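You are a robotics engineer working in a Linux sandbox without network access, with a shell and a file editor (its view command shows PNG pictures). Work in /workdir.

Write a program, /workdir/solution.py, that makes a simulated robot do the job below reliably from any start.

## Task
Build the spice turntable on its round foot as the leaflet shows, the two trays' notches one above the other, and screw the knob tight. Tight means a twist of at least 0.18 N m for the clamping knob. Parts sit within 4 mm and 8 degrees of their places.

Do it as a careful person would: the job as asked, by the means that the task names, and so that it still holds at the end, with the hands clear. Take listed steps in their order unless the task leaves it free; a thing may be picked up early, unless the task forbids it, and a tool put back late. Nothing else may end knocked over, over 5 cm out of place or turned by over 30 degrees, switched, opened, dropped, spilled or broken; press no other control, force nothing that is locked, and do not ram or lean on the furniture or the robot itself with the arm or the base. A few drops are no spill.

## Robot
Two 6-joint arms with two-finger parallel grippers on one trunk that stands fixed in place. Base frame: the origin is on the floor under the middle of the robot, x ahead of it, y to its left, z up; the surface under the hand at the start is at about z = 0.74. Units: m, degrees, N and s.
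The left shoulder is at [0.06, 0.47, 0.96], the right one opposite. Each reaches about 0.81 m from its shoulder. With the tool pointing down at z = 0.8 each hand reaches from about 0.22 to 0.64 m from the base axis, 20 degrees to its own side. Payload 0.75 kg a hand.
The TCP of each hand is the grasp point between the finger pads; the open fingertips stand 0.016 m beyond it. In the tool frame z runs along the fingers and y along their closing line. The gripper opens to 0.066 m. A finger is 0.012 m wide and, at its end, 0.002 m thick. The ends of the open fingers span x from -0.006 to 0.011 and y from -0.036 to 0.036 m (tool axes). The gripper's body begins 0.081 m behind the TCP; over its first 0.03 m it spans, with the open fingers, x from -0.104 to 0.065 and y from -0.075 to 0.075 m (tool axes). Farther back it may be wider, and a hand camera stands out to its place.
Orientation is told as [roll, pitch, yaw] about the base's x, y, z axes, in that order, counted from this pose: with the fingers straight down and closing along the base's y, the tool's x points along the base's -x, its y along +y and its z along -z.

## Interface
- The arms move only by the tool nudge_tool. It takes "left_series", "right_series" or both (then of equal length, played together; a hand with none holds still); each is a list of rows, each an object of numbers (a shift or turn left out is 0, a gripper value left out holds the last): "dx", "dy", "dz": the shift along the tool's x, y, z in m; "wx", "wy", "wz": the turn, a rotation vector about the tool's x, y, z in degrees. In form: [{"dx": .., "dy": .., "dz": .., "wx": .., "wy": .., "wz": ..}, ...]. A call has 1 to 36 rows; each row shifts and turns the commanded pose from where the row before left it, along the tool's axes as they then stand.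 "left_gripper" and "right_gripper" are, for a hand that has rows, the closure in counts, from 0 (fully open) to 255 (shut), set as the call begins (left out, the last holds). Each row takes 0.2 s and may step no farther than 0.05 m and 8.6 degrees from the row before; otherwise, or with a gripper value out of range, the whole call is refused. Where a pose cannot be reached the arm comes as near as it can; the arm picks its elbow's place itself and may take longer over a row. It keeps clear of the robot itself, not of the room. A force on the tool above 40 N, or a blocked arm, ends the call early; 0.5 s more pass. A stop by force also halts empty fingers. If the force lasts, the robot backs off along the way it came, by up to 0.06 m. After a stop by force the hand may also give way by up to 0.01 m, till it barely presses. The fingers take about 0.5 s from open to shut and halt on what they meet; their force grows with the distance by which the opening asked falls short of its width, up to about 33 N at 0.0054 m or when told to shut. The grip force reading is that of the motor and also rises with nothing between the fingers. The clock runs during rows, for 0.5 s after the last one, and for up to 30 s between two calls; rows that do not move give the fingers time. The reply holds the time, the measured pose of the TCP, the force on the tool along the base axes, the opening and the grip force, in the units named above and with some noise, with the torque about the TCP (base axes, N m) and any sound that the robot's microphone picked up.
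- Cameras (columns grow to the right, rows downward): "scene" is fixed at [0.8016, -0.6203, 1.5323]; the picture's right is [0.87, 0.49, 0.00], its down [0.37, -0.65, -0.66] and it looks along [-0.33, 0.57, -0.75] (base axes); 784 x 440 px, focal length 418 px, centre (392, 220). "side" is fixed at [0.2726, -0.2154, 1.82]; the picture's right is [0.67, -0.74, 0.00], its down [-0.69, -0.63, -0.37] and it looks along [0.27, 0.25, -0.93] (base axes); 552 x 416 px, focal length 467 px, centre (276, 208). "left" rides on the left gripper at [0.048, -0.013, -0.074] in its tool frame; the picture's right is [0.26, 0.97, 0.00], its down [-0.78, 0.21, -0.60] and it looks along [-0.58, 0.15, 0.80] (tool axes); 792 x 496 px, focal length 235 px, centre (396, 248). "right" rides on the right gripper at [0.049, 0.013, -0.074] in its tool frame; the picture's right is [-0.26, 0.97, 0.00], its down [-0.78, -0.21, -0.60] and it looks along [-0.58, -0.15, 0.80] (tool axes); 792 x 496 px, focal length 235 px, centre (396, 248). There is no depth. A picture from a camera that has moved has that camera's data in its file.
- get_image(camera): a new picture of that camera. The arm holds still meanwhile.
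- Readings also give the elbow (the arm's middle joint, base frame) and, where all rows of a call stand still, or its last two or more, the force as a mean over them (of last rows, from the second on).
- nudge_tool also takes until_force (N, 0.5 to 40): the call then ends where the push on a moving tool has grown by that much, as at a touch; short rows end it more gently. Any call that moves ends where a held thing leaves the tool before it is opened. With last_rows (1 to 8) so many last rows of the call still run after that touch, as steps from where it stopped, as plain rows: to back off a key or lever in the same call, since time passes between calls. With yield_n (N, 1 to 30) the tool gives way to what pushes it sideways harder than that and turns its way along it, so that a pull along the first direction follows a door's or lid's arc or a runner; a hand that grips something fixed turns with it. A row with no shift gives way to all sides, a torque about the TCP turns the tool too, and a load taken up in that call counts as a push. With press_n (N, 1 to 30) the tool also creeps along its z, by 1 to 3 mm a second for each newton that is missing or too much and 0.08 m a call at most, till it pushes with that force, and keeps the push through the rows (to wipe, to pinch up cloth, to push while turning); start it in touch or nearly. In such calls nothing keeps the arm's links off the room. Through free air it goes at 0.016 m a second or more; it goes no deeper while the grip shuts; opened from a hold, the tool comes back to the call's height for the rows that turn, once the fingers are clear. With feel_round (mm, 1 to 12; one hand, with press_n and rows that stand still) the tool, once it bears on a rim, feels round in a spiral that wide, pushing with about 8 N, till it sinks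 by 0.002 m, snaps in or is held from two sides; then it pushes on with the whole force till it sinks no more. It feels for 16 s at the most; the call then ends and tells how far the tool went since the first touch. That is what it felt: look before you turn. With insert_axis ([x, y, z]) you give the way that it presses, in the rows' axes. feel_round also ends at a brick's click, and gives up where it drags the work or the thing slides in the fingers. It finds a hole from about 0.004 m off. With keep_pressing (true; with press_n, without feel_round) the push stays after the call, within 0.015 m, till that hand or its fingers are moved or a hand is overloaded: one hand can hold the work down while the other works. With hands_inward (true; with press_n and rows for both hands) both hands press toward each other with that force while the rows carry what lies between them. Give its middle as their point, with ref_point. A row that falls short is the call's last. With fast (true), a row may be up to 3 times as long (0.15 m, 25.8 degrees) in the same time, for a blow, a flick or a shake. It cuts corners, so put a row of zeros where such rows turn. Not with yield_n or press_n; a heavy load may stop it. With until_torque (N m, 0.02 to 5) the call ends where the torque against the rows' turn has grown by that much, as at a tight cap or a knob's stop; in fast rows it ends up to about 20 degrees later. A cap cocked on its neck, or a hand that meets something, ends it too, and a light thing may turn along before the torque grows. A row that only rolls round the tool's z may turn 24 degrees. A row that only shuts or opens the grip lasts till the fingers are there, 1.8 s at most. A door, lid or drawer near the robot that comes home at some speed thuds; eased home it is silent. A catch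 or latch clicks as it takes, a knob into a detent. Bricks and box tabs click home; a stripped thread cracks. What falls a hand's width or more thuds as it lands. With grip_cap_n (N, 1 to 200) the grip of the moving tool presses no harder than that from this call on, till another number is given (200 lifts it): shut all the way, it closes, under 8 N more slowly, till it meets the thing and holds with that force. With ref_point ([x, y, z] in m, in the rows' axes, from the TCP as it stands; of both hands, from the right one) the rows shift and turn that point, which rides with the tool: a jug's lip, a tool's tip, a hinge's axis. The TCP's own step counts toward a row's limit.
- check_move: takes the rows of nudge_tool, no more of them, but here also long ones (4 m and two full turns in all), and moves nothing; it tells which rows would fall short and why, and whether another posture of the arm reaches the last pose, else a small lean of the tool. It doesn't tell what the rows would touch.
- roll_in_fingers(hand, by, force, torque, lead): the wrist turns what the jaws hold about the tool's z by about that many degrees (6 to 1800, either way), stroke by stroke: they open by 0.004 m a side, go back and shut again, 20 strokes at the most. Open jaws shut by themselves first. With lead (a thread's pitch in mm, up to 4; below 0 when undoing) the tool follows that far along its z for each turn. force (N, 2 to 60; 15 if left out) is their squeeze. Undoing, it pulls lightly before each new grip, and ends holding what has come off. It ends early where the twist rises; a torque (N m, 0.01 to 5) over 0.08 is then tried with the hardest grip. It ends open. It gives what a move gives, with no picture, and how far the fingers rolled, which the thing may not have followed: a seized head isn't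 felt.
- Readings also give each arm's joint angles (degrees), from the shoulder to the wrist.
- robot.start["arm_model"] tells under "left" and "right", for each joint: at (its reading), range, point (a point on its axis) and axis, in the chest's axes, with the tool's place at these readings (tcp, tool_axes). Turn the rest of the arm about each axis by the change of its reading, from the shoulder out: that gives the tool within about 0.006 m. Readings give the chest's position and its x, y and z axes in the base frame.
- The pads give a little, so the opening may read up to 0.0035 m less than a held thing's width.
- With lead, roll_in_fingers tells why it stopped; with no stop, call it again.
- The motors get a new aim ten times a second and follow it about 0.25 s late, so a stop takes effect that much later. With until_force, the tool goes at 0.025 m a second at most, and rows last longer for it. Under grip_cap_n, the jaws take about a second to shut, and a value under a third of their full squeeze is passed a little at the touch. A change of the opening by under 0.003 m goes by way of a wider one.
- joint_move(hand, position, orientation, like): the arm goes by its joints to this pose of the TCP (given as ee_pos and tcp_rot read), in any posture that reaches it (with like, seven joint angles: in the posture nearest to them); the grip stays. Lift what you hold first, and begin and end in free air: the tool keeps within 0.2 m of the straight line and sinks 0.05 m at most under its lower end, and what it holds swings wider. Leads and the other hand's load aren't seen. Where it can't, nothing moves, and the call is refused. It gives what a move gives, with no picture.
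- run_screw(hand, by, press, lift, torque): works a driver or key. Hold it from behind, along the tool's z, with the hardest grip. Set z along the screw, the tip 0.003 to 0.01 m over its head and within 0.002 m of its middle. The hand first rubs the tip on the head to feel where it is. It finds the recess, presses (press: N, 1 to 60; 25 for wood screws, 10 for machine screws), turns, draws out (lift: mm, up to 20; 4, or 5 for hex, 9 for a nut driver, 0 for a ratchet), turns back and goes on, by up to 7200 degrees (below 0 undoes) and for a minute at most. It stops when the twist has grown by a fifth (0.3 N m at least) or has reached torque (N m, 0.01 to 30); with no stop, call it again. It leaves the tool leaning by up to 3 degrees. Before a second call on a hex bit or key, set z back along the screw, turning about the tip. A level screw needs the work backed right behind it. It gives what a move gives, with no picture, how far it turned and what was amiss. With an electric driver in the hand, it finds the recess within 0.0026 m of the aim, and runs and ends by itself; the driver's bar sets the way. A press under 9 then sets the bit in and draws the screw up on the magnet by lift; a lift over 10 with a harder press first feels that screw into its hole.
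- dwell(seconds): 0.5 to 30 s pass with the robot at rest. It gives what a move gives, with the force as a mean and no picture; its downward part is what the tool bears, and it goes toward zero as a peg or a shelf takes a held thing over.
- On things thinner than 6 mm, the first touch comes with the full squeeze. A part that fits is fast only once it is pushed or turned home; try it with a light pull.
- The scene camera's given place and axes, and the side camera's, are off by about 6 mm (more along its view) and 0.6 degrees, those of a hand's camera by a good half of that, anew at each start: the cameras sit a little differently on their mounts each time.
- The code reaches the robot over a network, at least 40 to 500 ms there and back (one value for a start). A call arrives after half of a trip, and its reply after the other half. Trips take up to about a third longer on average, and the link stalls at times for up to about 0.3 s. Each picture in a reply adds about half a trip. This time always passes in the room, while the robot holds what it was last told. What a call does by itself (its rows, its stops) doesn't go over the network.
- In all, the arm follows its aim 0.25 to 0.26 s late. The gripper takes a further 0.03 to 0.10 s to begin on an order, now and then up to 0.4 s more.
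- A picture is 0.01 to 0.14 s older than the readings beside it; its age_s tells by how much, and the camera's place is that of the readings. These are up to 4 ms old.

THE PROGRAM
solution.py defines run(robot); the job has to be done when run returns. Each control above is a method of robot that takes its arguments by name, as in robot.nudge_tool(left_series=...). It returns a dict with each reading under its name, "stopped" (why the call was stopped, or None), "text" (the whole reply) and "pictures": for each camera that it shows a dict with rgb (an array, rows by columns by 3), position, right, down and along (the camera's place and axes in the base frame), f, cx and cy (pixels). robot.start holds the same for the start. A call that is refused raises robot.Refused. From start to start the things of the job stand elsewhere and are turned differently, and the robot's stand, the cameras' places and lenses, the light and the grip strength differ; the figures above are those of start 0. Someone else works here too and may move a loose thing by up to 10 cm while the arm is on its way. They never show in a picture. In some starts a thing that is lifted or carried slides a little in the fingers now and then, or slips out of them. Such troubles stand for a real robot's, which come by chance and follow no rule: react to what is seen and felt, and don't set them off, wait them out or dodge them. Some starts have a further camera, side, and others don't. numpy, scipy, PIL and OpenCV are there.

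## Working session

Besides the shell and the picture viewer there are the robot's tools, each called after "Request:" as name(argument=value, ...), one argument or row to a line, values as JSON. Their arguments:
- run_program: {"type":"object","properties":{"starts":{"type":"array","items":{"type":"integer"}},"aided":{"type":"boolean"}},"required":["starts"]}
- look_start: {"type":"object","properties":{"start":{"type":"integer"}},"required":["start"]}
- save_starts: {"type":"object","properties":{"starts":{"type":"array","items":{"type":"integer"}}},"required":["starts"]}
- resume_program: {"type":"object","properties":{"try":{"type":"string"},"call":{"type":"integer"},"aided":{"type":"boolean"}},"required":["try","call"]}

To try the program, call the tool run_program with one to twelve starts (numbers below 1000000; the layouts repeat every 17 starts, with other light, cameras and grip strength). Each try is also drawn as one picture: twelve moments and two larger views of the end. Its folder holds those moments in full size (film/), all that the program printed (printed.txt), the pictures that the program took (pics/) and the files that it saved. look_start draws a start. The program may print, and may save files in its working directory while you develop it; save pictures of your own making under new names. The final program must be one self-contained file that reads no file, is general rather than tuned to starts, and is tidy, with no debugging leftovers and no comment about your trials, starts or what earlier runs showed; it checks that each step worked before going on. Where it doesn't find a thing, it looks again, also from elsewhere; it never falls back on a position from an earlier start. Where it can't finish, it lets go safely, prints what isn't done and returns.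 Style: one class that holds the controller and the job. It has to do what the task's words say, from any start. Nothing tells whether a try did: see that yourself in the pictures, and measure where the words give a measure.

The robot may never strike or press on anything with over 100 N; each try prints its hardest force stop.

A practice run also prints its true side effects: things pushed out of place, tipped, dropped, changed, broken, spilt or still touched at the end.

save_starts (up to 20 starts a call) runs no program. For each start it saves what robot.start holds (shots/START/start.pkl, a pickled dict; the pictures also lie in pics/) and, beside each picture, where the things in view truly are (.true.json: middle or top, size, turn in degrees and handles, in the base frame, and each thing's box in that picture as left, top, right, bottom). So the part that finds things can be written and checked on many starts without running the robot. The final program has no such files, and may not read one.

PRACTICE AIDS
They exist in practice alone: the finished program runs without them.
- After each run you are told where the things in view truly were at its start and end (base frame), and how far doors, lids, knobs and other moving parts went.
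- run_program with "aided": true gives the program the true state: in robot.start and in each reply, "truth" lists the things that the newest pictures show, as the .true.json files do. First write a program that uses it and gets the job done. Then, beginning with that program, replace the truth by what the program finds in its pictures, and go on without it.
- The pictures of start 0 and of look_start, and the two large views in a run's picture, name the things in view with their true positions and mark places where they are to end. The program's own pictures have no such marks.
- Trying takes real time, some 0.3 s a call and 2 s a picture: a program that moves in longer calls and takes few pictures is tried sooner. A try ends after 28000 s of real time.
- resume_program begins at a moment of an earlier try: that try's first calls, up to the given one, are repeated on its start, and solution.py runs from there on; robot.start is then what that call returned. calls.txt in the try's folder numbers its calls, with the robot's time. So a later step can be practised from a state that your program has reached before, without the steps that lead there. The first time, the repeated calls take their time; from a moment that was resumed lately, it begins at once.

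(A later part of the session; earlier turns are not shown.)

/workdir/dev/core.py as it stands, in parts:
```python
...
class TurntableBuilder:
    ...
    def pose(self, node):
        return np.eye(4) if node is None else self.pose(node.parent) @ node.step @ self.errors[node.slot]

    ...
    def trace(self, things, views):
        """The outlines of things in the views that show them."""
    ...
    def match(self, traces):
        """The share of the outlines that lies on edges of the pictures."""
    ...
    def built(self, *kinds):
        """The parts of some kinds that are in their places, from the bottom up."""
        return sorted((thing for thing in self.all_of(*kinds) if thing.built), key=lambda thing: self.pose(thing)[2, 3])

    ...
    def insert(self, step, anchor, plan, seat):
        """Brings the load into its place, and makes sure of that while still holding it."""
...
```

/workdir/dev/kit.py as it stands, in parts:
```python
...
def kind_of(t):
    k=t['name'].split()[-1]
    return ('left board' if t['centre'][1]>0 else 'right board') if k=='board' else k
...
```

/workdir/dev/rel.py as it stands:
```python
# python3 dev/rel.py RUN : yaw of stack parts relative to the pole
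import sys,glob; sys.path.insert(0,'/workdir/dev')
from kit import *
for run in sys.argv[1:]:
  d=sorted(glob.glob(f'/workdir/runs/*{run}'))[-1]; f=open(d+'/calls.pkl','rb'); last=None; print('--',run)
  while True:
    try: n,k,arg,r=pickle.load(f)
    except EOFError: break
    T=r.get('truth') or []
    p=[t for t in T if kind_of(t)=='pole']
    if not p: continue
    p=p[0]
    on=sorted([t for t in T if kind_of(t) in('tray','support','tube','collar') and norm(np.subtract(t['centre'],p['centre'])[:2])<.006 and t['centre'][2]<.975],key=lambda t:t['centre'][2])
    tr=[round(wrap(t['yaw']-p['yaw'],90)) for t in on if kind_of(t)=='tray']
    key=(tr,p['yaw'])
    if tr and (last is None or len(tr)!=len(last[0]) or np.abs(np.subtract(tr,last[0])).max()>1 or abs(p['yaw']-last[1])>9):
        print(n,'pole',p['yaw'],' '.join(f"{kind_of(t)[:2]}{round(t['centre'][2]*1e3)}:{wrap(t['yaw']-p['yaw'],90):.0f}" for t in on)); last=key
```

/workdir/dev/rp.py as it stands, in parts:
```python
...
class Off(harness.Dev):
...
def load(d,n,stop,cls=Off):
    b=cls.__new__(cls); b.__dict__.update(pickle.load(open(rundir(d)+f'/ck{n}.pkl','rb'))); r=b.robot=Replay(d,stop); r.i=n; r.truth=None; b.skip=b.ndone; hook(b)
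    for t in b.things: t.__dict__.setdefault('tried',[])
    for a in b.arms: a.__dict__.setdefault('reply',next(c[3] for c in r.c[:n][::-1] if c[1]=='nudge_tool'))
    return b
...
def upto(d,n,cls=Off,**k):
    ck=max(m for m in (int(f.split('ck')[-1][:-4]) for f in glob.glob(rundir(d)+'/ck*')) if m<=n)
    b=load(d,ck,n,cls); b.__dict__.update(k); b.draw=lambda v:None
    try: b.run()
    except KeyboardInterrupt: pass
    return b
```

Request:
run_program(
  starts=[102,103,104,105,106,107,108,109,110,111],
  aided=true,
)

```text
start 102: the program ran to its end; ended at 999 s after 740 calls; force stops 0; side effects: none; picture: runs/042_start102/film.png
truly, at the start (base frame, m): turntable foot middle [0.634, 0.018, 0.763], turned 6.0 degrees; ball bearing middle [0.418, 0.02, 0.748], turned 94.0 degrees; turntable pole middle [0.501, 0.046, 0.855], turned 167.0 degrees; tray support middle [0.645, 0.173, 0.753], turned -138.0 degrees; tray divider middle [0.453, 0.408, 0.771], turned 6.0 degrees; tray divider middle [0.447, 0.463, 0.771], turned 6.0 degrees; turntable tray middle [0.62, 0.4, 0.765], turned -84.0 degrees; spacer tube middle [0.539, 0.139, 0.77], turned -105.0 degrees; tray support middle [0.437, -0.204, 0.765], turned -176.0 degrees; tray divider middle [0.48, -0.285, 0.771], turned 0.0 degrees; tray divider middle [0.48, -0.34, 0.771], turned 0.0 degrees; turntable tray middle [0.645, -0.26, 0.765], turned 180.0 degrees; top collar middle [0.457, 0.152, 0.748], turned -17.0 degrees; clamping knob middle [0.52, -0.117, 0.764], turned -94.0 degrees; parts board middle [0.574, 0.36, 0.754], turned -84.0 degrees
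truly, at the end (base frame, m): turntable foot middle [0.313, 0.024, 0.763], turned -30.0 degrees; ball bearing middle [0.313, 0.024, 0.788], turned 112.0 degrees; turntable pole middle [0.314, 0.024, 0.877], turned 120.0 degrees; tray support middle [0.314, 0.024, 0.925], turned 29.0 degrees; tray divider middle [0.362, 0.056, 0.961], turned -147.0 degrees; tray divider middle [0.28, 0.075, 0.961], turned -57.0 degrees; turntable tray middle [0.314, 0.024, 0.841], turned -57.0 degrees; spacer tube middle [0.314, 0.024, 0.882], turned 32.0 degrees; tray support middle [0.314, 0.024, 0.815], turned -148.0 degrees; tray divider middle [0.364, 0.057, 0.851], turned -147.0 degrees; tray divider middle [0.282, 0.074, 0.851], turned -57.0 degrees; turntable tray middle [0.314, 0.024, 0.951], turned -57.0 degrees; top collar middle [0.314, 0.024, 0.97], turned -150.0 degrees; clamping knob middle [0.314, 0.024, 0.99], turned -137.0 degrees; parts board middle [0.573, 0.36, 0.754], turned -84.0 degrees; parts board middle [0.593, -0.226, 0.764], turned -90.0 degrees

start 103: the program ran to its end; ended at 1284 s after 739 calls; force stops 0; side effects: none; picture: runs/042_start103/film.png
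truly, at the start (base frame, m): turntable foot middle [0.552, 0.083, 0.763], turned 155.0 degrees; ball bearing middle [0.339, 0.049, 0.748], turned 129.0 degrees; turntable pole middle [0.602, -0.083, 0.867], turned -58.0 degrees; tray support middle [0.358, 0.137, 0.753], turned -141.0 degrees; tray divider middle [0.426, 0.412, 0.771], turned 1.0 degrees; tray divider middle [0.425, 0.467, 0.771], turned 1.0 degrees; turntable tray middle [0.592, 0.391, 0.765], turned -89.0 degrees; spacer tube middle [0.428, 0.248, 0.782], turned 100.0 degrees; tray support middle [0.67, -0.157, 0.765], turned -72.0 degrees; tray divider middle [0.43, -0.285, 0.771], turned 0.0 degrees; tray divider middle [0.43, -0.34, 0.771], turned 0.0 degrees; turntable tray middle [0.673, -0.352, 0.765], turned -15.0 degrees; top collar middle [0.42, -0.008, 0.748], turned -18.0 degrees; clamping knob middle [0.511, -0.062, 0.757], turned -130.0 degrees; parts board middle [0.543, 0.355, 0.754], turned -89.0 degrees; parts board middle [0.545, -0.225, 0.764], turned -90.0 degrees
truly, at the end (base frame, m): turntable foot middle [0.312, -0.027, 0.763], turned 160.0 degrees; ball bearing middle [0.312, -0.028, 0.788], turned -34.0 degrees; turntable pole middle [0.312, -0.027, 0.877], turned 98.0 degrees; tray support middle [0.312, -0.027, 0.815], turned -171.0 degrees; tray divider middle [0.251, -0.037, 0.851], turned 9.0 degrees; tray divider middle [0.255, -0.039, 0.961], turned 12.0 degrees; turntable tray middle [0.312, -0.027, 0.951], turned 102.0 degrees; spacer tube middle [0.312, -0.028, 0.882], turned 99.0 degrees; tray support middle [0.312, -0.028, 0.925], turned 9.0 degrees; tray divider middle [0.321, -0.086, 0.851], turned 99.0 degrees; tray divider middle [0.324, -0.085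, 0.961], turned 101.0 degrees; turntable tray middle [0.312, -0.027, 0.841], turned 99.0 degrees; top collar middle [0.312, -0.028, 0.97], turned 7.0 degrees; clamping knob middle [0.312, -0.028, 0.99], turned -174.0 degrees; parts board middle [0.544, 0.355, 0.754], turned -89.0 degrees; parts board middle [0.545, -0.225, 0.764], turned -90.0 degrees

start 104: the program ran to its end; ended at 1078 s after 688 calls; force stops 0; side effects: none; picture: runs/042_start104/film.png
truly, at the start (base frame, m): turntable foot middle [0.607, -0.018, 0.763], turned 167.0 degrees; ball bearing middle [0.554, 0.124, 0.754], turned -115.0 degrees; turntable pole middle [0.759, 0.095, 0.855], turned 110.0 degrees; tray support middle [0.44, 0.315, 0.753], turned -106.0 degrees; tray divider middle [0.53, 0.355, 0.771], turned 0.0 degrees; tray divider middle [0.53, 0.41, 0.771], turned 0.0 degrees; turntable tray middle [0.767, 0.399, 0.765], turned -101.0 degrees; spacer tube middle [0.433, 0.24, 0.77], turned 102.0 degrees; tray support middle [0.429, -0.361, 0.753], turned -171.0 degrees; tray divider middle [0.53, -0.335, 0.771], turned 0.0 degrees; tray divider middle [0.53, -0.39, 0.771], turned 0.0 degrees; turntable tray middle [0.695, -0.31, 0.765], turned 180.0 degrees; top collar middle [0.42, -0.054, 0.748], turned -91.0 degrees; clamping knob middle [0.551, -0.463, 0.752], turned 161.0 degrees
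truly, at the end (base frame, m): turntable foot middle [0.299, -0.03, 0.763], turned -169.0 degrees; ball bearing middle [0.299, -0.03, 0.788], turned 46.0 degrees; turntable pole middle [0.299, -0.03, 0.877], turned 3.0 degrees; tray support middle [0.299, -0.03, 0.815], turned -177.0 degrees; tray divider middle [0.239, -0.038, 0.961], turned -173.0 degrees; tray divider middle [0.306, -0.088, 0.961], turned -83.0 degrees; turntable tray middle [0.299, -0.03, 0.951], turned 97.0 degrees; spacer tube middle [0.299, -0.031, 0.882], turned 93.0 degrees; tray support middle [0.299, -0.03, 0.925], turned -85.0 degrees; tray divider middle [0.239, -0.035, 0.851], turned 3.0 degrees; tray divider middle [0.302, -0.092, 0.851], turned 94.0 degrees; turntable tray middle [0.299, -0.031, 0.841], turned 94.0 degrees; top collar middle [0.299, -0.031, 0.97], turned -175.0 degrees; clamping knob middle [0.299, -0.031, 0.99], turned -119.0 degrees; parts board middle [0.645, 0.295, 0.754], turned -90.0 degrees

start 105: the program ran to its end; ended at 992 s after 722 calls; force stops 0; side effects: none; picture: runs/042_start105/film.png
truly, at the start (base frame, m): turntable foot middle [0.655, 0.047, 0.763], turned 34.0 degrees; ball bearing middle [0.387, -0.002, 0.748], turned -59.0 degrees; turntable pole middle [0.603, -0.089, 0.867], turned 157.0 degrees; tray support middle [0.61, 0.206, 0.765], turned 8.0 degrees; tray divider middle [0.462, 0.418, 0.771], turned -2.0 degrees; tray divider middle [0.464, 0.473, 0.771], turned -2.0 degrees; turntable tray middle [0.626, 0.387, 0.765], turned -92.0 degrees; spacer tube middle [0.454, 0.175, 0.77], turned 89.0 degrees; tray support middle [0.475, -0.41, 0.753], turned 39.0 degrees; tray divider middle [0.468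, -0.286, 0.771], turned 0.0 degrees; tray divider middle [0.468, -0.341, 0.771], turned 0.0 degrees; turntable tray middle [0.668, -0.311, 0.765], turned 160.0 degrees; top collar middle [0.424, 0.076, 0.748], turned -135.0 degrees; clamping knob middle [0.377, -0.316, 0.752], turned 99.0 degrees; parts board middle [0.574, 0.354, 0.754], turned -92.0 degrees
truly, at the end (base frame, m): turntable foot middle [0.305, -0.031, 0.763], turned 3.0 degrees; turntable pole middle [0.305, -0.03, 0.877], turned 151.0 degrees; tray support middle [0.305, -0.03, 0.925], turned -118.0 degrees; tray divider middle [0.251, -0.005, 0.961], turned -25.0 degrees; tray divider middle [0.281, -0.082, 0.961], turned -116.0 degrees; turntable tray middle [0.305, -0.031, 0.841], turned 60.0 degrees; spacer tube middle [0.305, -0.031, 0.882], turned 61.0 degrees; tray divider middle [0.252, -0.001, 0.851], turned -30.0 degrees; tray divider middle [0.276, -0.081, 0.851], turned 60.0 degrees; turntable tray middle [0.305, -0.03, 0.951], turned 65.0 degrees; top collar middle [0.305, -0.03, 0.97], turned 153.0 degrees; clamping knob middle [0.305, -0.03, 0.99], turned -17.0 degrees; parts board middle [0.574, 0.353, 0.754], turned -92.0 degrees; parts board middle [0.582, -0.227, 0.764], turned -89.0 degrees

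start 106: the program ran to its end; ended at 925 s after 660 calls; force stops 0; side effects: none; picture: runs/042_start106/film.png
truly, at the start (base frame, m): turntable foot middle [0.618, 0.066, 0.763], turned 46.0 degrees; ball bearing middle [0.465, 0.01, 0.748], turned -135.0 degrees; turntable pole middle [0.596, -0.092, 0.867], turned 83.0 degrees; tray support middle [0.384, 0.2, 0.753], turned -55.0 degrees; tray divider middle [0.48, 0.405, 0.771], turned 0.0 degrees; tray divider middle [0.48, 0.46, 0.771], turned 0.0 degrees; turntable tray middle [0.645, 0.38, 0.765], turned -90.0 degrees; spacer tube middle [0.449, 0.364, 0.782], turned -158.0 degrees; tray support middle [0.429, 0.085, 0.753], turned 92.0 degrees; tray divider middle [0.477, -0.279, 0.771], turned 3.0 degrees; tray divider middle [0.48, -0.334, 0.771], turned 3.0 degrees; turntable tray middle [0.64, -0.246, 0.765], turned -177.0 degrees; top collar middle [0.374, -0.28, 0.748], turned 80.0 degrees; clamping knob middle [0.422, -0.416, 0.752], turned 1.0 degrees; parts board middle [0.589, -0.213, 0.764], turned -87.0 degrees
truly, at the end (base frame, m): turntable foot middle [0.303, -0.036, 0.763], turned 54.0 degrees; ball bearing middle [0.303, -0.036, 0.788], turned 136.0 degrees; turntable pole middle [0.303, -0.036, 0.877], turned -171.0 degrees; tray support middle [0.303, -0.036, 0.815], turned -80.0 degrees; tray divider middle [0.245, -0.049, 0.961], turned -167.0 degrees; tray divider middle [0.316, -0.093, 0.961], turned -77.0 degrees; turntable tray middle [0.303, -0.036, 0.841], turned 100.0 degrees; spacer tube middle [0.303, -0.036, 0.882], turned -170.0 degrees; tray support middle [0.303, -0.036, 0.925], turned -169.0 degrees; tray divider middle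 [0.245, -0.046, 0.851], turned 10.0 degrees; tray divider middle [0.313, -0.094, 0.851], turned 100.0 degrees; turntable tray middle [0.303, -0.036, 0.951], turned 103.0 degrees; top collar middle [0.303, -0.036, 0.97], turned -170.0 degrees; clamping knob middle [0.303, -0.036, 0.99], turned -80.0 degrees; parts board middle [0.595, 0.345, 0.754], turned -90.0 degrees; parts board middle [0.588, -0.214, 0.764], turned -87.0 degrees

start 107: the program ran to its end; ended at 2101 s after 1826 calls; force stops 0; side effects: none; picture: runs/042_start107/film.png
truly, at the start (base frame, m): turntable foot middle [0.563, 0.04, 0.763], turned -50.0 degrees; ball bearing middle [0.374, 0.285, 0.76], turned 73.0 degrees; turntable pole middle [0.565, -0.098, 0.867], turned -134.0 degrees; tray support middle [0.47, 0.234, 0.765], turned 101.0 degrees; tray divider middle [0.42, 0.418, 0.771], turned -3.0 degrees; tray divider middle [0.423, 0.473, 0.771], turned -3.0 degrees; turntable tray middle [0.584, 0.386, 0.765], turned -93.0 degrees; spacer tube middle [0.558, 0.241, 0.782], turned -165.0 degrees; tray support middle [0.385, 0.029, 0.753], turned 134.0 degrees; tray divider middle [0.43, -0.285, 0.771], turned 0.0 degrees; tray divider middle [0.43, -0.34, 0.771], turned 0.0 degrees; turntable tray middle [0.595, -0.26, 0.765], turned 180.0 degrees; top collar middle [0.343, -0.196, 0.748], turned 80.0 degrees; clamping knob middle [0.416, 0.145, 0.752], turned 176.0 degrees; parts board middle [0.545, -0.225, 0.764], turned -90.0 degrees; parts board middle [0.532, 0.353, 0.754], turned -93.0 degrees
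truly, at the end (base frame, m): turntable foot middle [0.302, 0.024, 0.763], turned -36.0 degrees; ball bearing middle [0.302, 0.024, 0.788], turned 105.0 degrees; turntable pole middle [0.302, 0.025, 0.877], turned -143.0 degrees; tray support middle [0.302, 0.025, 0.815], turned -143.0 degrees; tray divider middle [0.263, 0.07, 0.961], turned 130.0 degrees; tray divider middle [0.346, 0.061, 0.961], turned -140.0 degrees; turntable tray middle [0.302, 0.025, 0.841], turned -51.0 degrees; spacer tube middle [0.302, 0.024, 0.882], turned -52.0 degrees; tray support middle [0.302, 0.024, 0.925], turned 39.0 degrees; tray divider middle [0.263, 0.073, 0.851], turned 129.0 degrees; tray divider middle [0.348, 0.062, 0.851], turned -141.0 degrees; turntable tray middle [0.302, 0.024, 0.951], turned -50.0 degrees; top collar middle [0.302, 0.025, 0.97], turned -142.0 degrees; clamping knob middle [0.302, 0.025, 0.99], turned 96.0 degrees; parts board middle [0.532, 0.354, 0.754], turned -93.0 degrees; parts board middle [0.545, -0.225, 0.764], turned -90.0 degrees

start 108: the program ran to its end; ended at 975 s after 668 calls; force stops 0; side effects: none; picture: runs/042_start108/film.png
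truly, at the start (base frame, m): turntable foot middle [0.438, 0.046, 0.763], turned -21.0 degrees; ball bearing middle [0.487, 0.224, 0.76], turned -9.0 degrees; turntable pole middle [0.539, -0.139, 0.867], turned -9.0 degrees; tray support middle [0.667, 0.13, 0.753], turned 11.0 degrees; tray divider middle [0.437, 0.393, 0.771], turned 4.0 degrees; tray divider middle [0.432, 0.448, 0.771], turned 4.0 degrees; turntable tray middle [0.648, 0.447, 0.765], turned -62.0 degrees; spacer tube middle [0.662, 0.22, 0.782], turned -114.0 degrees; tray support middle [0.59, -0.035, 0.753], turned 90.0 degrees; tray divider middle [0.48, -0.285, 0.771], turned 0.0 degrees; tray divider middle [0.48, -0.34, 0.771], turned 0.0 degrees; turntable tray middle [0.721, -0.315, 0.765], turned -165.0 degrees; top collar middle [0.392, -0.311, 0.748], turned 52.0 degrees; clamping knob middle [0.61, -0.123, 0.764], turned -77.0 degrees; parts board middle [0.556, 0.342, 0.754], turned -86.0 degrees
truly, at the end (base frame, m): turntable foot middle [0.308, -0.03, 0.763], turned -11.0 degrees; ball bearing middle [0.308, -0.031, 0.788], turned 3.0 degrees; turntable pole middle [0.308, -0.031, 0.877], turned -25.0 degrees; tray support middle [0.308, -0.031, 0.925], turned -114.0 degrees; tray divider middle [0.287, -0.084, 0.961], turned -112.0 degrees; tray divider middle [0.254, -0.009, 0.961], turned -22.0 degrees; turntable tray middle [0.308, -0.031, 0.841], turned 64.0 degrees; spacer tube middle [0.308, -0.031, 0.882], turned 155.0 degrees; tray support middle [0.308, -0.031, 0.815], turned -25.0 degrees; tray divider middle [0.254, -0.004, 0.851], turned -27.0 degrees; tray divider middle [0.281, -0.085, 0.851], turned 64.0 degrees; turntable tray middle [0.308, -0.031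, 0.951], turned 69.0 degrees; top collar middle [0.308, -0.03, 0.97], turned 156.0 degrees; clamping knob middle [0.308, -0.031, 0.99], turned -44.0 degrees; parts board middle [0.556, 0.342, 0.754], turned -86.0 degrees; parts board middle [0.595, -0.225, 0.764], turned -90.0 degrees

start 109: the program ran to its end; ended at 1766 s after 1722 calls; force stops 0; side effects: none; picture: runs/042_start109/film.png
truly, at the start (base frame, m): turntable foot middle [0.661, 0.06, 0.763], turned 43.0 degrees; ball bearing middle [0.603, 0.217, 0.76], turned -121.0 degrees; turntable pole middle [0.488, -0.133, 0.867], turned -163.0 degrees; tray support middle [0.383, 0.202, 0.753], turned -51.0 degrees; tray divider middle [0.48, 0.405, 0.771], turned 0.0 degrees; tray divider middle [0.48, 0.46, 0.771], turned 0.0 degrees; turntable tray middle [0.645, 0.38, 0.765], turned -90.0 degrees; spacer tube middle [0.677, 0.213, 0.782], turned -160.0 degrees; tray support middle [0.402, -0.173, 0.753], turned 173.0 degrees; tray divider middle [0.48, -0.285, 0.771], turned 0.0 degrees; tray divider middle [0.48, -0.34, 0.771], turned 0.0 degrees; turntable tray middle [0.668, -0.371, 0.766], turned 74.0 degrees; top collar middle [0.419, -0.054, 0.748], turned -10.0 degrees; clamping knob middle [0.435, 0.006, 0.752], turned 71.0 degrees; parts board middle [0.595, 0.345, 0.754], turned -90.0 degrees
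truly, at the end (base frame, m): turntable foot middle [0.305, 0.057, 0.763], turned 11.0 degrees; ball bearing middle [0.305, 0.057, 0.788], turned 125.0 degrees; turntable pole middle [0.305, 0.058, 0.877], turned 34.0 degrees; tray support middle [0.305, 0.057, 0.815], turned 125.0 degrees; tray divider middle [0.351, 0.091, 0.961], turned 37.0 degrees; tray divider middle [0.271, 0.103, 0.961], turned 127.0 degrees; turntable tray middle [0.305, 0.058, 0.951], turned -53.0 degrees; spacer tube middle [0.305, 0.057, 0.882], turned -55.0 degrees; tray support middle [0.305, 0.058, 0.925], turned 125.0 degrees; tray divider middle [0.352, 0.091, 0.851], turned -144.0 degrees; tray divider middle [0.269, 0.108, 0.851], turned -54.0 degrees; turntable tray middle [0.305, 0.058, 0.841], turned -54.0 degrees; top collar middle [0.305, 0.058, 0.97], turned 124.0 degrees; clamping knob middle [0.305, 0.058, 0.99], turned -14.0 degrees; parts board middle [0.595, 0.347, 0.754], turned -90.0 degrees; parts board middle [0.595, -0.225, 0.764], turned -90.0 degrees

start 110: the program ran to its end; ended at 1081 s after 714 calls; force stops 0; side effects: none; picture: runs/042_start110/film.png
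truly, at the start (base frame, m): turntable foot middle [0.398, 0.026, 0.763], turned 14.0 degrees; ball bearing middle [0.431, 0.18, 0.76], turned -3.0 degrees; turntable pole middle [0.622, 0.055, 0.855], turned 35.0 degrees; tray support middle [0.375, 0.282, 0.753], turned 79.0 degrees; tray divider middle [0.48, 0.355, 0.771], turned 0.0 degrees; tray divider middle [0.48, 0.41, 0.771], turned 0.0 degrees; turntable tray middle [0.645, 0.33, 0.765], turned -90.0 degrees; spacer tube middle [0.502, 0.206, 0.782], turned -177.0 degrees; tray support middle [0.536, -0.132, 0.765], turned 118.0 degrees; tray divider middle [0.48, -0.335, 0.771], turned 0.0 degrees; tray divider middle [0.48, -0.39, 0.771], turned 0.0 degrees; turntable tray middle [0.694, -0.339, 0.765], turned -178.0 degrees; top collar middle [0.65, -0.134, 0.76], turned 25.0 degrees; clamping knob middle [0.387, -0.154, 0.752], turned 118.0 degrees; parts board middle [0.595, 0.295, 0.754], turned -90.0 degrees
truly, at the end (base frame, m): turntable foot middle [0.29, -0.033, 0.763], turned 7.0 degrees; ball bearing middle [0.29, -0.033, 0.788], turned -76.0 degrees; turntable pole middle [0.29, -0.033, 0.877], turned -81.0 degrees; tray support middle [0.29, -0.033, 0.925], turned -77.0 degrees; tray divider middle [0.235, -0.046, 0.961], turned -167.0 degrees; tray divider middle [0.304, -0.091, 0.961], turned 103.0 degrees; turntable tray middle [0.29, -0.033, 0.951], turned 103.0 degrees; spacer tube middle [0.29, -0.033, 0.882], turned -168.0 degrees; tray support middle [0.29, -0.033, 0.815], turned 101.0 degrees; tray divider middle [0.23, -0.045, 0.851], turned 12.0 degrees; tray divider middle [0.302, -0.09, 0.851], turned 102.0 degrees; turntable tray middle [0.29, -0.033, 0.841],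 turned 102.0 degrees; top collar middle [0.29, -0.033, 0.97], turned 101.0 degrees; clamping knob middle [0.29, -0.033, 0.99], turned -95.0 degrees; parts board middle [0.594, 0.296, 0.754], turned -90.0 degrees; parts board middle [0.595, -0.275, 0.764], turned -90.0 degrees

start 111: the program ran to its end; ended at 1180 s after 720 calls; force stops 0; side effects: none; picture: runs/042_start111/film.png
truly, at the start (base frame, m): turntable foot middle [0.608, 0.041, 0.763], turned -131.0 degrees; ball bearing middle [0.403, 0.062, 0.748], turned 75.0 degrees; turntable pole middle [0.641, -0.1, 0.867], turned -29.0 degrees; tray support middle [0.383, 0.24, 0.753], turned -102.0 degrees; tray divider middle [0.471, 0.399, 0.771], turned 0.0 degrees; tray divider middle [0.472, 0.454, 0.771], turned 0.0 degrees; turntable tray middle [0.703, 0.469, 0.765], turned 76.0 degrees; spacer tube middle [0.461, 0.194, 0.782], turned -104.0 degrees; tray support middle [0.404, -0.194, 0.76], turned -129.0 degrees; tray divider middle [0.48, -0.285, 0.771], turned 0.0 degrees; tray divider middle [0.48, -0.34, 0.771], turned 0.0 degrees; turntable tray middle [0.678, -0.296, 0.765], turned 162.0 degrees; top collar middle [0.488, -0.397, 0.748], turned -71.0 degrees; clamping knob middle [0.5, -0.108, 0.764], turned -126.0 degrees; parts board middle [0.595, -0.225, 0.764], turned -90.0 degrees; parts board middle [0.586, 0.338, 0.754], turned -90.0 degrees
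truly, at the end (base frame, m): turntable foot middle [0.295, -0.045, 0.763], turned -121.0 degrees; ball bearing middle [0.295, -0.045, 0.788], turned -126.0 degrees; turntable pole middle [0.295, -0.045, 0.877], turned 106.0 degrees; tray support middle [0.295, -0.045, 0.815], turned -162.0 degrees; tray divider middle [0.238, -0.063, 0.851], turned 18.0 degrees; tray divider middle [0.315, -0.101, 0.961], turned 110.0 degrees; turntable tray middle [0.295, -0.045, 0.841], turned 108.0 degrees; spacer tube middle [0.295, -0.045, 0.882], turned 18.0 degrees; tray support middle [0.295, -0.045, 0.925], turned 109.0 degrees; tray divider middle [0.313, -0.1, 0.851], turned 108.0 degrees; tray divider middle [0.237, -0.066, 0.961], turned -160.0 degrees; turntable tray middle [0.295, -0.045, 0.951], turned 110.0 degrees; top collar middle [0.294, -0.045, 0.97], turned -73.0 degrees; clamping knob middle [0.295, -0.045, 0.99], turned 98.0 degrees; parts board middle [0.586, 0.339, 0.754], turned -91.0 degrees; parts board middle [0.595, -0.226, 0.764], turned -90.0 degrees
```

```bash
cd /workdir; W=130 ./g 042 '###|!!|Not done|Error|nudge |hand over' | head -80; grep "# stroke" runs/042_start107/out.txt | sed 's/  */ /g' | cut -c1-200 | head -16
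```

```text
--- 042_start102
[130 207s] ### TROUBLE the bearing has not gone in ['install', 'insert', 'check_depth']
--- 042_start103
 !! 332 nudge_tool stopped in row 12 (left hand): the held thing left the tool; the commanded pose is now the measured one ['heard
[332 622s] ### TROUBLE the left arm was stopped in row 12 (left hand): the held thing left the tool; the commanded pose is now the
--- 042_start104
[371 632s] ## nudge tray left [0.71 0.45 0.78 0.64 0.5 0.78]
--- 042_start105
[64 150s] ### TROUBLE the collar is not where it was ['bring_foot', 'put_aside', 'put_aside', 'pick', 'take_hold', 'close_on', 'cl
 !! 127 nudge_tool None ["left hand out of reach, approached as far as the arm can: row 3 (row 3: the arm would meet the robot's b
[128 244s] ### TROUBLE the left arm has fallen short ['bring_foot', 'drag', 'guide', 'drive', 'drive', 'play', 'play', 'send', 'se
--- 042_start106
[398 588s] ### TROUBLE the left arm does not reach ['install', 'pick', 'take_hold', 'close_on', 'close_on', 'settle', 'glide', 'ch
--- 042_start107
[257 450s] ### TROUBLE the divider has not gone in ['install', 'insert', 'check_depth']
[281 485s] ### TROUBLE the right arm has no clear way ['install', 'pick', 'take_hold', 'close_on', 'close_on', 'travel']
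[903 1267s] ### TROUBLE the pole leans ['straighten', 'straighten']
[1018 1370s] ### TROUBLE the pole leans ['straighten', 'straighten']
[1131 1471s] ### TROUBLE the pole leans ['straighten', 'straighten']
[1242 1569s] ### TROUBLE the pole leans ['straighten', 'straighten']
[1357 1671s] ### TROUBLE the pole leans ['straighten', 'straighten']
[1472 1771s] ### TROUBLE the pole leans ['straighten', 'straighten']
[1585 1871s] ### TROUBLE the pole leans ['straighten', 'straighten']
[1705 1988s] ### TROUBLE the pole leans ['straighten', 'straighten']
[1820 2089s] ### TROUBLE the pole leans ['straighten', 'straighten']
Not done: straightening the pole
--- 042_start108
[169 317s] ### TROUBLE the tray has slipped out ['install', 'pick', 'lift', 'lift', 'glide', 'drive', 'drive', 'play', 'play']
 !! 170 nudge_tool stopped in row 1 (left hand): the held thing left the tool; the commanded pose is now the measured one []
[170 318s] ### TROUBLE the left arm was stopped in row 1 (left hand): the held thing left the tool; the commanded pose is now the 
--- 042_start109
[464 646s] ### TROUBLE the collar is not where it was ['install', 'pick', 'take_hold', 'close_on', 'close_on']
[774 1014s] ### TROUBLE the pole leans ['straighten', 'straighten']
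[893 1108s] ### TROUBLE the pole leans ['straighten', 'straighten']
[1015 1204s] ### TROUBLE the pole leans ['straighten', 'straighten']
[1126 1291s] ### TROUBLE the pole leans ['straighten', 'straighten']
[1240 1380s] ### TROUBLE the pole leans ['straighten', 'straighten']
[1360 1474s] ### TROUBLE the pole leans ['straighten', 'straighten']
[1479 1568s] ### TROUBLE the pole leans ['straighten', 'straighten']
[1597 1659s] ### TROUBLE the pole leans ['straighten', 'straighten']
[1716 1753s] ### TROUBLE the pole leans ['straighten', 'straighten']
Not done: straightening the pole
--- 042_start110
[40 129s] ### TROUBLE the foot is not where it was ['bring_foot', 'take_hold', 'close_on', 'close_on']
[430 660s] ### TROUBLE the left arm does not reach ['install', 'insert', 'slot_in', 'bring_over', 'bring_over', 'line_up', 'line_u
[490 750s] ### TROUBLE the collar has slipped out ['install', 'pick', 'lift', 'lift', 'glide', 'drive', 'drive', 'play', 'play']
 !! 491 nudge_tool stopped in row 1 (right hand): the held thing left the tool; the commanded pose is now the measured one []
[491 750s] ### TROUBLE the right arm was stopped in row 1 (right hand): the held thing left the tool; the commanded pose is now th
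--- 042_start111
[482 814s] ### TROUBLE the collar is not where it was ['install', 'pick', 'take_hold', 'close_on', 'close_on']
[697 1046s] # stroke 0.11 [0. 0.08 0.08 0.07 0.11 0.05 0.02 0.04 0.08 0.06 0.05] pole[ 0. 0. 877.]y-152.0t0 knob[ 0. 1. 997.]y16.0t0
[712 1064s] # stroke 0.06 [0.03 0.03 0.04 0.09 0.06 0.04 0.07] pole[ 0. 1. 877.]y-152.0t0 knob[ 0. 1. 996.]y75.0t0
[726 1082s] # stroke 0.09 [0.01 0.07 0.1 0.03 0.06 0.06 0.06 0.06] pole[ 0. 1. 877.]y-153.0t0 knob[ 0. 1. 994.]y129.0t0
[740 1099s] # stroke 0.06 [0.04 0.06 0.07 0.06 0.06 0.1 0.05] pole[ 0. 1. 877.]y-153.0t0 knob[ 0. 1. 993.]y-171.0t0
[756 1117s] # stroke 0.07 [0.03 0.08 0.1 0.06 0.08 0.04 0.1 0.09 0.03] pole[ 0. 1. 877.]y-153.0t0 knob[ 0. 1. 992.]y-115.0t0
[772 1136s] # stroke 0.09 [0.01 0.05 0.1 0.1 0.02 0.04 0.07 0.07 0.05] pole[ 0. 1. 877.]y-153.0t0 knob[ 0. 1. 991.]y-57.0t0
[787 1153s] # stroke 0.28 [-0.02 0.08 0.04 0.03 0.15 0.19 0.21 0.26] pole[ 0. 1. 877.]y-153.0t0 knob[ 0. 1. 990.]y86.0t0
```

```bash
cd /workdir; export OMP_NUM_THREADS=1; cat > /tmp/s5.py <<'E'
import sys,re; sys.path.insert(0,'/workdir/dev')
from rp import *
for d in sorted(glob.glob('/workdir/runs/0[34]*')):
    if not os.path.exists(d+'/out.txt'): continue
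    L=[l for l in open(d+'/out.txt') if '## lean' in l]; D=[int(l[1:].split()[0]) for l in open(d+'/out.txt') if 'done tightening' in l or 'done straight' in l]
    if not L or not D: continue
    out=[]
    for n in D:
        try: b=Off.__new__(Off); b.__dict__.update(pickle.load(open(d+f'/ck{n}.pkl','rb')))
        except Exception as e: continue
        f,p,k=b.built('foot','pole','knob'); F=b.pose(f); out.append((n,np.round((b.pose(k)-F)[:2,3]*1e3,1),np.round((b.pose(p)-F)[:2,3]*1e3,1),np.round((b.pose(k)-b.pose(p))[:2,3]*1e3,1)))
    print(os.path.basename(d),re.findall(r'knob\[.*?\]',L[0]),*[f'{n} k-f{a} p-f{c} k-p{e}' for n,a,c,e in out[:1]],D[-1]-D[0])
E
python3 /tmp/s5.py | sed 's/  */ /g'
```

```text
033_start21 ['knob[ 0. 0. 990.]'] 726 k-f[0.8 0.6] p-f[-0. 1.5] k-p[ 0.8 -1. ] 4
033_start34 ['knob[ 1. 12. 990.]'] 732 k-f[ 5. 11.1] p-f[12.6 5.3] k-p[-7.6 5.8] 28
034_start41 ['knob[ 0. 0. 990.]'] 683 k-f[0.3 1.1] p-f[-0.4 0.5] k-p[0.7 0.7] 2
034_start43 ['knob[ -5. -1. 990.]'] 693 k-f[-3.9 -1. ] p-f[-0.9 -0.3] k-p[-3. -0.7] 25
035_start46 ['knob[ 12. 5. 990.]'] 658 k-f[4.7 4.3] p-f[-0.3 -0.5] k-p[5.1 4.8] 24
035_start50 ['knob[ 1. 0. 990.]'] 680 k-f[0.6 0.3] p-f[-0.3 -0.1] k-p[0.9 0.4] 2
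037_start37 ['knob[ 0. -1. 990.]'] 718 k-f[-0.3 -2.9] p-f[ 1. -1.4] k-p[-1.3 -1.5] 2
037_start51 ['knob[ 0. 0. 990.]'] 674 k-f[-0.1 3.1] p-f[1. 0.3] k-p[-1.2 2.8] 2
037_start58 ['knob[ 1. 1. 990.]'] 684 k-f[-0.3 0. ] p-f[ 0.2 -1.1] k-p[-0.5 1.1] 2
037_start64 ['knob[ 0. 0. 990.]'] 716 k-f[-0.3 0.1] p-f[0.2 0.6] k-p[-0.5 -0.6] 2
037_start65 ['knob[ 1. 0. 990.]'] 644 k-f[0.7 1.8] p-f[-0.3 -0.1] k-p[1. 1.9] 2
039_start52 ['knob[ -1. 0. 991.]'] 680 k-f[ 0.8 -2.3] p-f[ 0.4 -0.4] k-p[ 0.4 -1.9] 4
039_start53 ['knob[ -3. -2. 990.]'] 734 k-f[-1. -0.3] p-f[ 0.8 -0.2] k-p[-1.7 -0.2] 25
039_start56 ['knob[ 2. 4. 990.]'] 628 k-f[0.9 2.1] p-f[0.1 0.2] k-p[0.7 1.9] 25
039_start57 ['knob[ 0. 0. 990.]'] 700 k-f[ 1.3 -0.6] p-f[ 1. -0.7] k-p[0.3 0.1] 4
039_start59 ['knob[ 0. 0. 990.]'] 677 k-f[-1.1 0.1] p-f[0.3 0.1] k-p[-1.4 0. ] 4
039_start62 ['knob[ -1. -1. 990.]'] 844 k-f[ 0.1 -0.9] p-f[-0. -0.5] k-p[ 0.1 -0.4] 4
039_start66 ['knob[ -1. -1. 990.]'] 691 k-f[-0.4 -0.2] p-f[0.3 0.6] k-p[-0.7 -0.8] 4
040_start61 ['knob[ 0. 1. 990.]'] 697 k-f[0.6 1.6] p-f[0.2 0. ] k-p[0.4 1.6] 4
040_start70 ['knob[ -1. 0. 990.]'] 926 k-f[-0.2 -1.3] p-f[-0.3 -1.3] k-p[0.1 0. ] 4
040_start76 ['knob[ -3. -2. 990.]'] 746 k-f[-0.4 0.2] p-f[0.8 0.7] k-p[-1.3 -0.5] 27
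040_start78 ['knob[ 0. 1. 990.]'] 723 k-f[-1. 1.1] p-f[-0.3 -0.1] k-p[-0.7 1.2] 4
040_start82 ['knob[ 0. 0. 990.]'] 822 k-f[0.8 2.1] p-f[ 0.2 -0.3] k-p[0.6 2.4] 4
040_start83 ['knob[ -1. 0. 990.]'] 689 k-f[-2. -1.] p-f[-1.3 -0.6] k-p[-0.7 -0.4] 4
040_start84 ['knob[ 0. 1. 990.]'] 695 k-f[0.3 0.8] p-f[ 0.6 -0.9] k-p[-0.3 1.8] 4
042_start102 ['knob[ 1. 2. 990.]'] 712 k-f[0.8 0.7] p-f[ 1.3 -0.6] k-p[-0.5 1.3] 26
042_start103 ['knob[ 0. -1. 990.]'] 733 k-f[0.3 1.1] p-f[0.3 0.6] k-p[-0. 0.5] 4
042_start104 ['knob[ 0. -1. 990.]'] 682 k-f[-0.8 -0.2] p-f[-0.1 -0.1] k-p[-0.8 -0.1] 4
042_start105 ['knob[ -8. -2. 990.]'] 694 k-f[-4. -1.1] p-f[-1.1 -0.3] k-p[-2.9 -0.8] 26
042_start106 ['knob[ 0. 0. 990.]'] 654 k-f[0.5 0. ] p-f[-0.6 0.3] k-p[ 1.1 -0.3] 4
042_start107 ['knob[ 0. 1. 990.]'] 792 k-f[-0.1 1.5] p-f[0.5 0.4] k-p[-0.6 1.1] 0
042_start108 ['knob[ 0. -1. 990.]'] 662 k-f[-5.6 -0.4] p-f[1.1 0.3] k-p[-6.8 -0.7] 4
042_start109 ['knob[ 0. 1. 990.]'] 659 k-f[0.2 3.6] p-f[ 0.3 -0. ] k-p[-0.1 3.6] 0
042_start110 ['knob[ 0. 0. 990.]'] 708 k-f[ 0.8 -0.6] p-f[ 0.1 -0.7] k-p[0.8 0.1] 4
042_start111 ['knob[ 0. 0. 990.]'] 714 k-f[0.1 1. ] p-f[0.5 0.7] k-p[-0.4 0.3] 4
```

```bash
cd /workdir; export OMP_NUM_THREADS=1; cat > /tmp/s6.py <<'E'
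import sys,re; sys.path.insert(0,'/workdir/dev')
from rp import *
class W(Off):
    def watch(s,afresh=False):
        v=super().watch(afresh); f,p,k=s.built('foot','pole','knob'); F=s.pose(f); T=s.robot.c[s.robot.i-1][3].get('truth') or []; T+=s.robot.c[s.robot.i-2][3].get('truth') or []
        g=lambda kind:next((np.array(t['centre']) for t in T if kind_of(t)==kind),np.full(3,np.nan))
        print(s.robot.i,'k-f',np.round((s.pose(k)-F)[:2,3]*1e3,1),'p-f',np.round((s.pose(p)-F)[:2,3]*1e3,1),'axis',np.round(s.pose(p)[:2,2]*216,1),'true',np.round((g('knob')-g('foot'))[:2]*1e3),'F',np.round(F[:2,3]*1e3,1),[int(a.width*1e3) for a in s.arms],[int(100*s.match(s.trace([f],[x]))) for x in v]); return v
upto(sys.argv[1]+'/',int(sys.argv[2]),W)
E
python3 /tmp/s6.py 042_start107 850 | sed 's/  */ /g' > /tmp/a.txt & python3 /tmp/s6.py 042_start109 720 | sed 's/  */ /g' > /tmp/b.txt; wait; cat /tmp/a.txt /tmp/b.txt; W=780 ./m 042_start109 662 663 685 686
```

```text
794 k-f [-0.2 2.1] p-f [0. 0.4] axis [-0.3 1.6] true [0. 1.] F [302. 24.7] [65, 65] [0, 73]
796 k-f [0. 2.4] p-f [0. 0.7] axis [-0.1 1.5] true [0. 1.] F [301.6 25.1] [65, 65] [0, 80]
800 k-f [-0.2 1.7] p-f [0. 0.8] axis [-0.1 0.9] true [0. 1.] F [301.8 24.8] [55, 65] [0, 77]
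808 k-f [-0.4 1.9] p-f [0. 0.8] axis [-0.3 1.3] true [0. 1.] F [301.8 24.6] [41, 65] [0, 80]
811 k-f [0.3 0.7] p-f [-0.4 1. ] axis [ 0.7 -0. ] true [ 1. -1.] F [301.8 24.5] [41, 65] [0, 79]
814 k-f [0.3 0.5] p-f [-0.5 1.1] axis [ 0.9 -0.2] true [ 1. -1.] F [301.8 24.5] [41, 65] [0, 77]
819 k-f [-0.2 2.2] p-f [-0.6 1. ] axis [0.4 1.5] true [0. 0.] F [301.8 24.4] [64, 65] [0, 73]
823 k-f [-0.3 2.8] p-f [-0.9 1.1] axis [0.7 1.5] true [0. 0.] F [301.8 24.3] [56, 65] [0, 77]
829 k-f [0.3 4. ] p-f [-0.8 1.2] axis [1. 2.7] true [0. 2.] F [301.8 24.3] [41, 65] [0, 75]
832 k-f [1.3 1.1] p-f [-0.9 1.3] axis [ 2.3 -0.2] true [ 1. -1.] F [301.8 24.2] [41, 65] [0, 80]
835 k-f [1.3 1. ] p-f [-0.9 1.5] axis [ 2.3 -0.3] true [ 2. -2.] F [301.8 24.2] [41, 65] [0, 80]
840 k-f [-0. 2.3] p-f [-1.1 1.4] axis [1. 1.1] true [0. 0.] F [301.8 24.2] [64, 65] [0, 69]
844 k-f [-0.4 2.6] p-f [-0.9 1.7] axis [0.6 0.8] true [0. 0.] F [301.9 24.3] [56, 65] [0, 80]
661 k-f [-0.4 2.1] p-f [0.3 0.3] axis [-0.8 2. ] true [0. 1.] F [304.5 57.5] [65, 65] [0, 72]
663 k-f [-0.4 2.4] p-f [0.3 0.5] axis [-0.7 2.1] true [0. 1.] F [304.5 57.5] [65, 65] [0, 76]
667 k-f [-0.5 2.4] p-f [0.4 0.8] axis [-0.7 1.9] true [0. 1.] F [304.5 57.5] [55, 65] [0, 79]
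675 k-f [-0.4 2.4] p-f [0.3 0.8] axis [-0.8 1.7] true [0. 1.] F [304.6 57.5] [40, 65] [0, 76]
678 k-f [0.1 1.7] p-f [0.4 1.2] axis [-0.4 0.6] true [1. 0.] F [304.6 57.5] [40, 65] [0, 76]
681 k-f [0.7 0.9] p-f [0.4 1.4] axis [ 0.1 -0.5] true [ 1. -1.] F [304.6 57.5] [40, 65] [0, 78]
686 k-f [-0.7 2.4] p-f [0.2 1.4] axis [-0.9 1. ] true [0. 0.] F [304.6 57.5] [63, 65] [0, 74]
690 k-f [-0.7 2.4] p-f [0.2 1.5] axis [-0.8 0.8] true [0. 0.] F [304.6 57.4] [56, 65] [0, 71]
699 k-f [-0.8 2.2] p-f [0.3 1.7] axis [-1.1 0.7] true [0. 0.] F [304.6 57.4] [40, 65] [0, 72]
702 k-f [-0.7 1.5] p-f [0.4 1.9] axis [-1.1 -0.1] true [ 0. -1.] F [304.5 57.4] [40, 65] [0, 79]
705 k-f [-0.2 1. ] p-f [0.4 1.7] axis [-0.7 -0.5] true [ 0. -2.] F [304.5 57.4] [40, 65] [0, 74]
710 k-f [-1. 2.4] p-f [0.4 1.5] axis [-1.3 1.1] true [0. 0.] F [304.6 57.4] [63, 65] [0, 76]
714 k-f [-1. 2.2] p-f [0.3 1.5] axis [-1.1 0.7] true [0. 0.] F [304.6 57.4] [56, 65] [0, 75]
```

```bash
cd /workdir; export OMP_NUM_THREADS=1; for r in "042_start105 720" "042_start102 738" "040_start76 773" "042_start108 666"; do echo $r; python3 /tmp/s6.py $r 2>&1 | sed 's/  */ /g' | tail -9; done; python3 dev/rel.py 042_start105 | tail -12; python3 dev/rel.py 042_start108 | tail -12
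```

```text
042_start105 720
042_start102 738
040_start76 773
042_start108 666
-- 042_start105
245 pole -156.0 su815:0 tr968:0
406 pole -156.0 su815:0 tr841:0 tu882:0 su925:0 tr968:-1
423 pole -154.0 su815:-1 tr841:-1 tu882:-1 su925:-1 tr951:3
424 pole 173.0 su815:0 tr841:-1 tu882:-1 su925:-3 tr951:-3
499 pole 172.0 su815:0 tr841:0 tu882:0 su925:-1 tr951:-1
592 pole 158.0 su815:0 tr841:-1 tu882:0 su925:1 tr951:1 co970:2
593 pole 156.0 su815:1 tr841:0 tu882:1 su925:2 tr951:3 co970:4
-- 042_start108
201 pole 35.0 su815:0 tr969:0
381 pole 34.0 su815:0 tr841:-1 tu882:0 su925:0 tr966:-1
508 pole -2.0 su815:0 tr841:-1 tu882:0 su925:0 tr951:0 co970:-4
560 pole -14.0 su815:0 tr841:-1 tu882:0 su925:1 tr951:1 co970:0
565 pole -18.0 su815:1 tr841:0 tu882:1 su925:2 tr951:4 co970:2
628 pole -19.0 su815:0 tr841:-2 tu882:0 su925:1 tr951:3 co970:1
```

```bash
cd /workdir; export OMP_NUM_THREADS=1; for r in "042_start105 719" "042_start102 737" "040_start76 772" "042_start108 665"; do echo $r; python3 /tmp/s6.py $r 2>&1 | sed 's/  */ /g' | tail -9; done
```

```text
042_start105 719
696 k-f [-8.3 -3.3] p-f [-1.1 -0.2] axis [-7.1 -2.9] true [-8. -2.] F [314.7 -28.4] [65, 65] [84, 74]
698 k-f [-8.3 -3.4] p-f [-1.1 -0.1] axis [-7.2 -3.1] true [-8. -2.] F [314.7 -28.4] [65, 65] [83, 78]
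702 k-f [-8.2 -3. ] p-f [-0.9 -0.2] axis [-7.3 -2.7] true [-8. -2.] F [314.7 -28.4] [65, 55] [82, 0]
709 k-f [-7.8 -3.1] p-f [-0.9 -0.2] axis [-7.2 -2.5] true [-8. -2.] F [314.7 -28.4] [65, 40] [82, 0]
712 k-f [-2.9 1.7] p-f [-1.2 -0.3] axis [-2.1 2.3] true [-3. 3.] F [314.7 -28.4] [65, 40] [79, 0]
715 k-f [-0.9 1.1] p-f [-1.3 -0.4] axis [-0.1 1.4] true [-1. 2.] F [314.8 -28.4] [65, 40] [80, 0]
042_start102 737
714 k-f [0.7 2.1] p-f [ 0.8 -0.2] axis [0.1 2.3] true [1. 2.] F [309.8 26. ] [65, 66] [76, 87]
716 k-f [0.7 2.1] p-f [0.6 0.1] axis [0.3 2. ] true [1. 2.] F [309.8 26. ] [65, 66] [68, 82]
720 k-f [0.5 2. ] p-f [0.7 0.3] axis [0.3 1.7] true [1. 2.] F [309.8 25.9] [55, 66] [0, 88]
727 k-f [0. 3.5] p-f [0.7 0.3] axis [-0.3 3.3] true [0. 3.] F [309.8 25.9] [40, 66] [0, 84]
730 k-f [1. 2.] p-f [0.7 0.5] axis [0.7 1.7] true [1. 1.] F [309.8 25.9] [40, 66] [0, 86]
733 k-f [1.3 1.1] p-f [0.7 0.5] axis [0.9 0.7] true [1. 0.] F [309.8 25.9] [40, 66] [0, 85]
040_start76 772
748 k-f [-2.4 -1.7] p-f [0.3 0.6] axis [-2.8 -2.2] true [-3. -2.] F [294.7 -33.1] [65, 65] [83, 0]
750 k-f [-2.4 -1.7] p-f [-0. 0.5] axis [-2.5 -2. ] true [-3. -2.] F [294.7 -33.1] [65, 65] [85, 0]
754 k-f [-2.5 -0.8] p-f [-0.1 0.4] axis [-2.5 -1.4] true [-3. -2.] F [294.7 -33.1] [65, 55] [80, 0]
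762 k-f [-2.8 -0.8] p-f [-0.3 0.3] axis [-2.6 -1.2] true [-4. -1.] F [294.7 -33.1] [65, 41] [84, 0]
765 k-f [-1.9 0.3] p-f [-0.3 0.2] axis [-1.7 -0.1] true [-3. 0.] F [294.7 -33.1] [65, 41] [88, 0]
768 k-f [-1.4 1.1] p-f [-0.4 0.3] axis [-1.1 0.6] true [-3. 1.] F [294.7 -33.1] [65, 41] [79, 0]
042_start108 665
664 k-f [ 0.3 -0.6] p-f [0.7 0.1] axis [-0.7 -0.4] true [ 0. -1.] F [302.5 -33. ] [66, 65] [82, 0]
```

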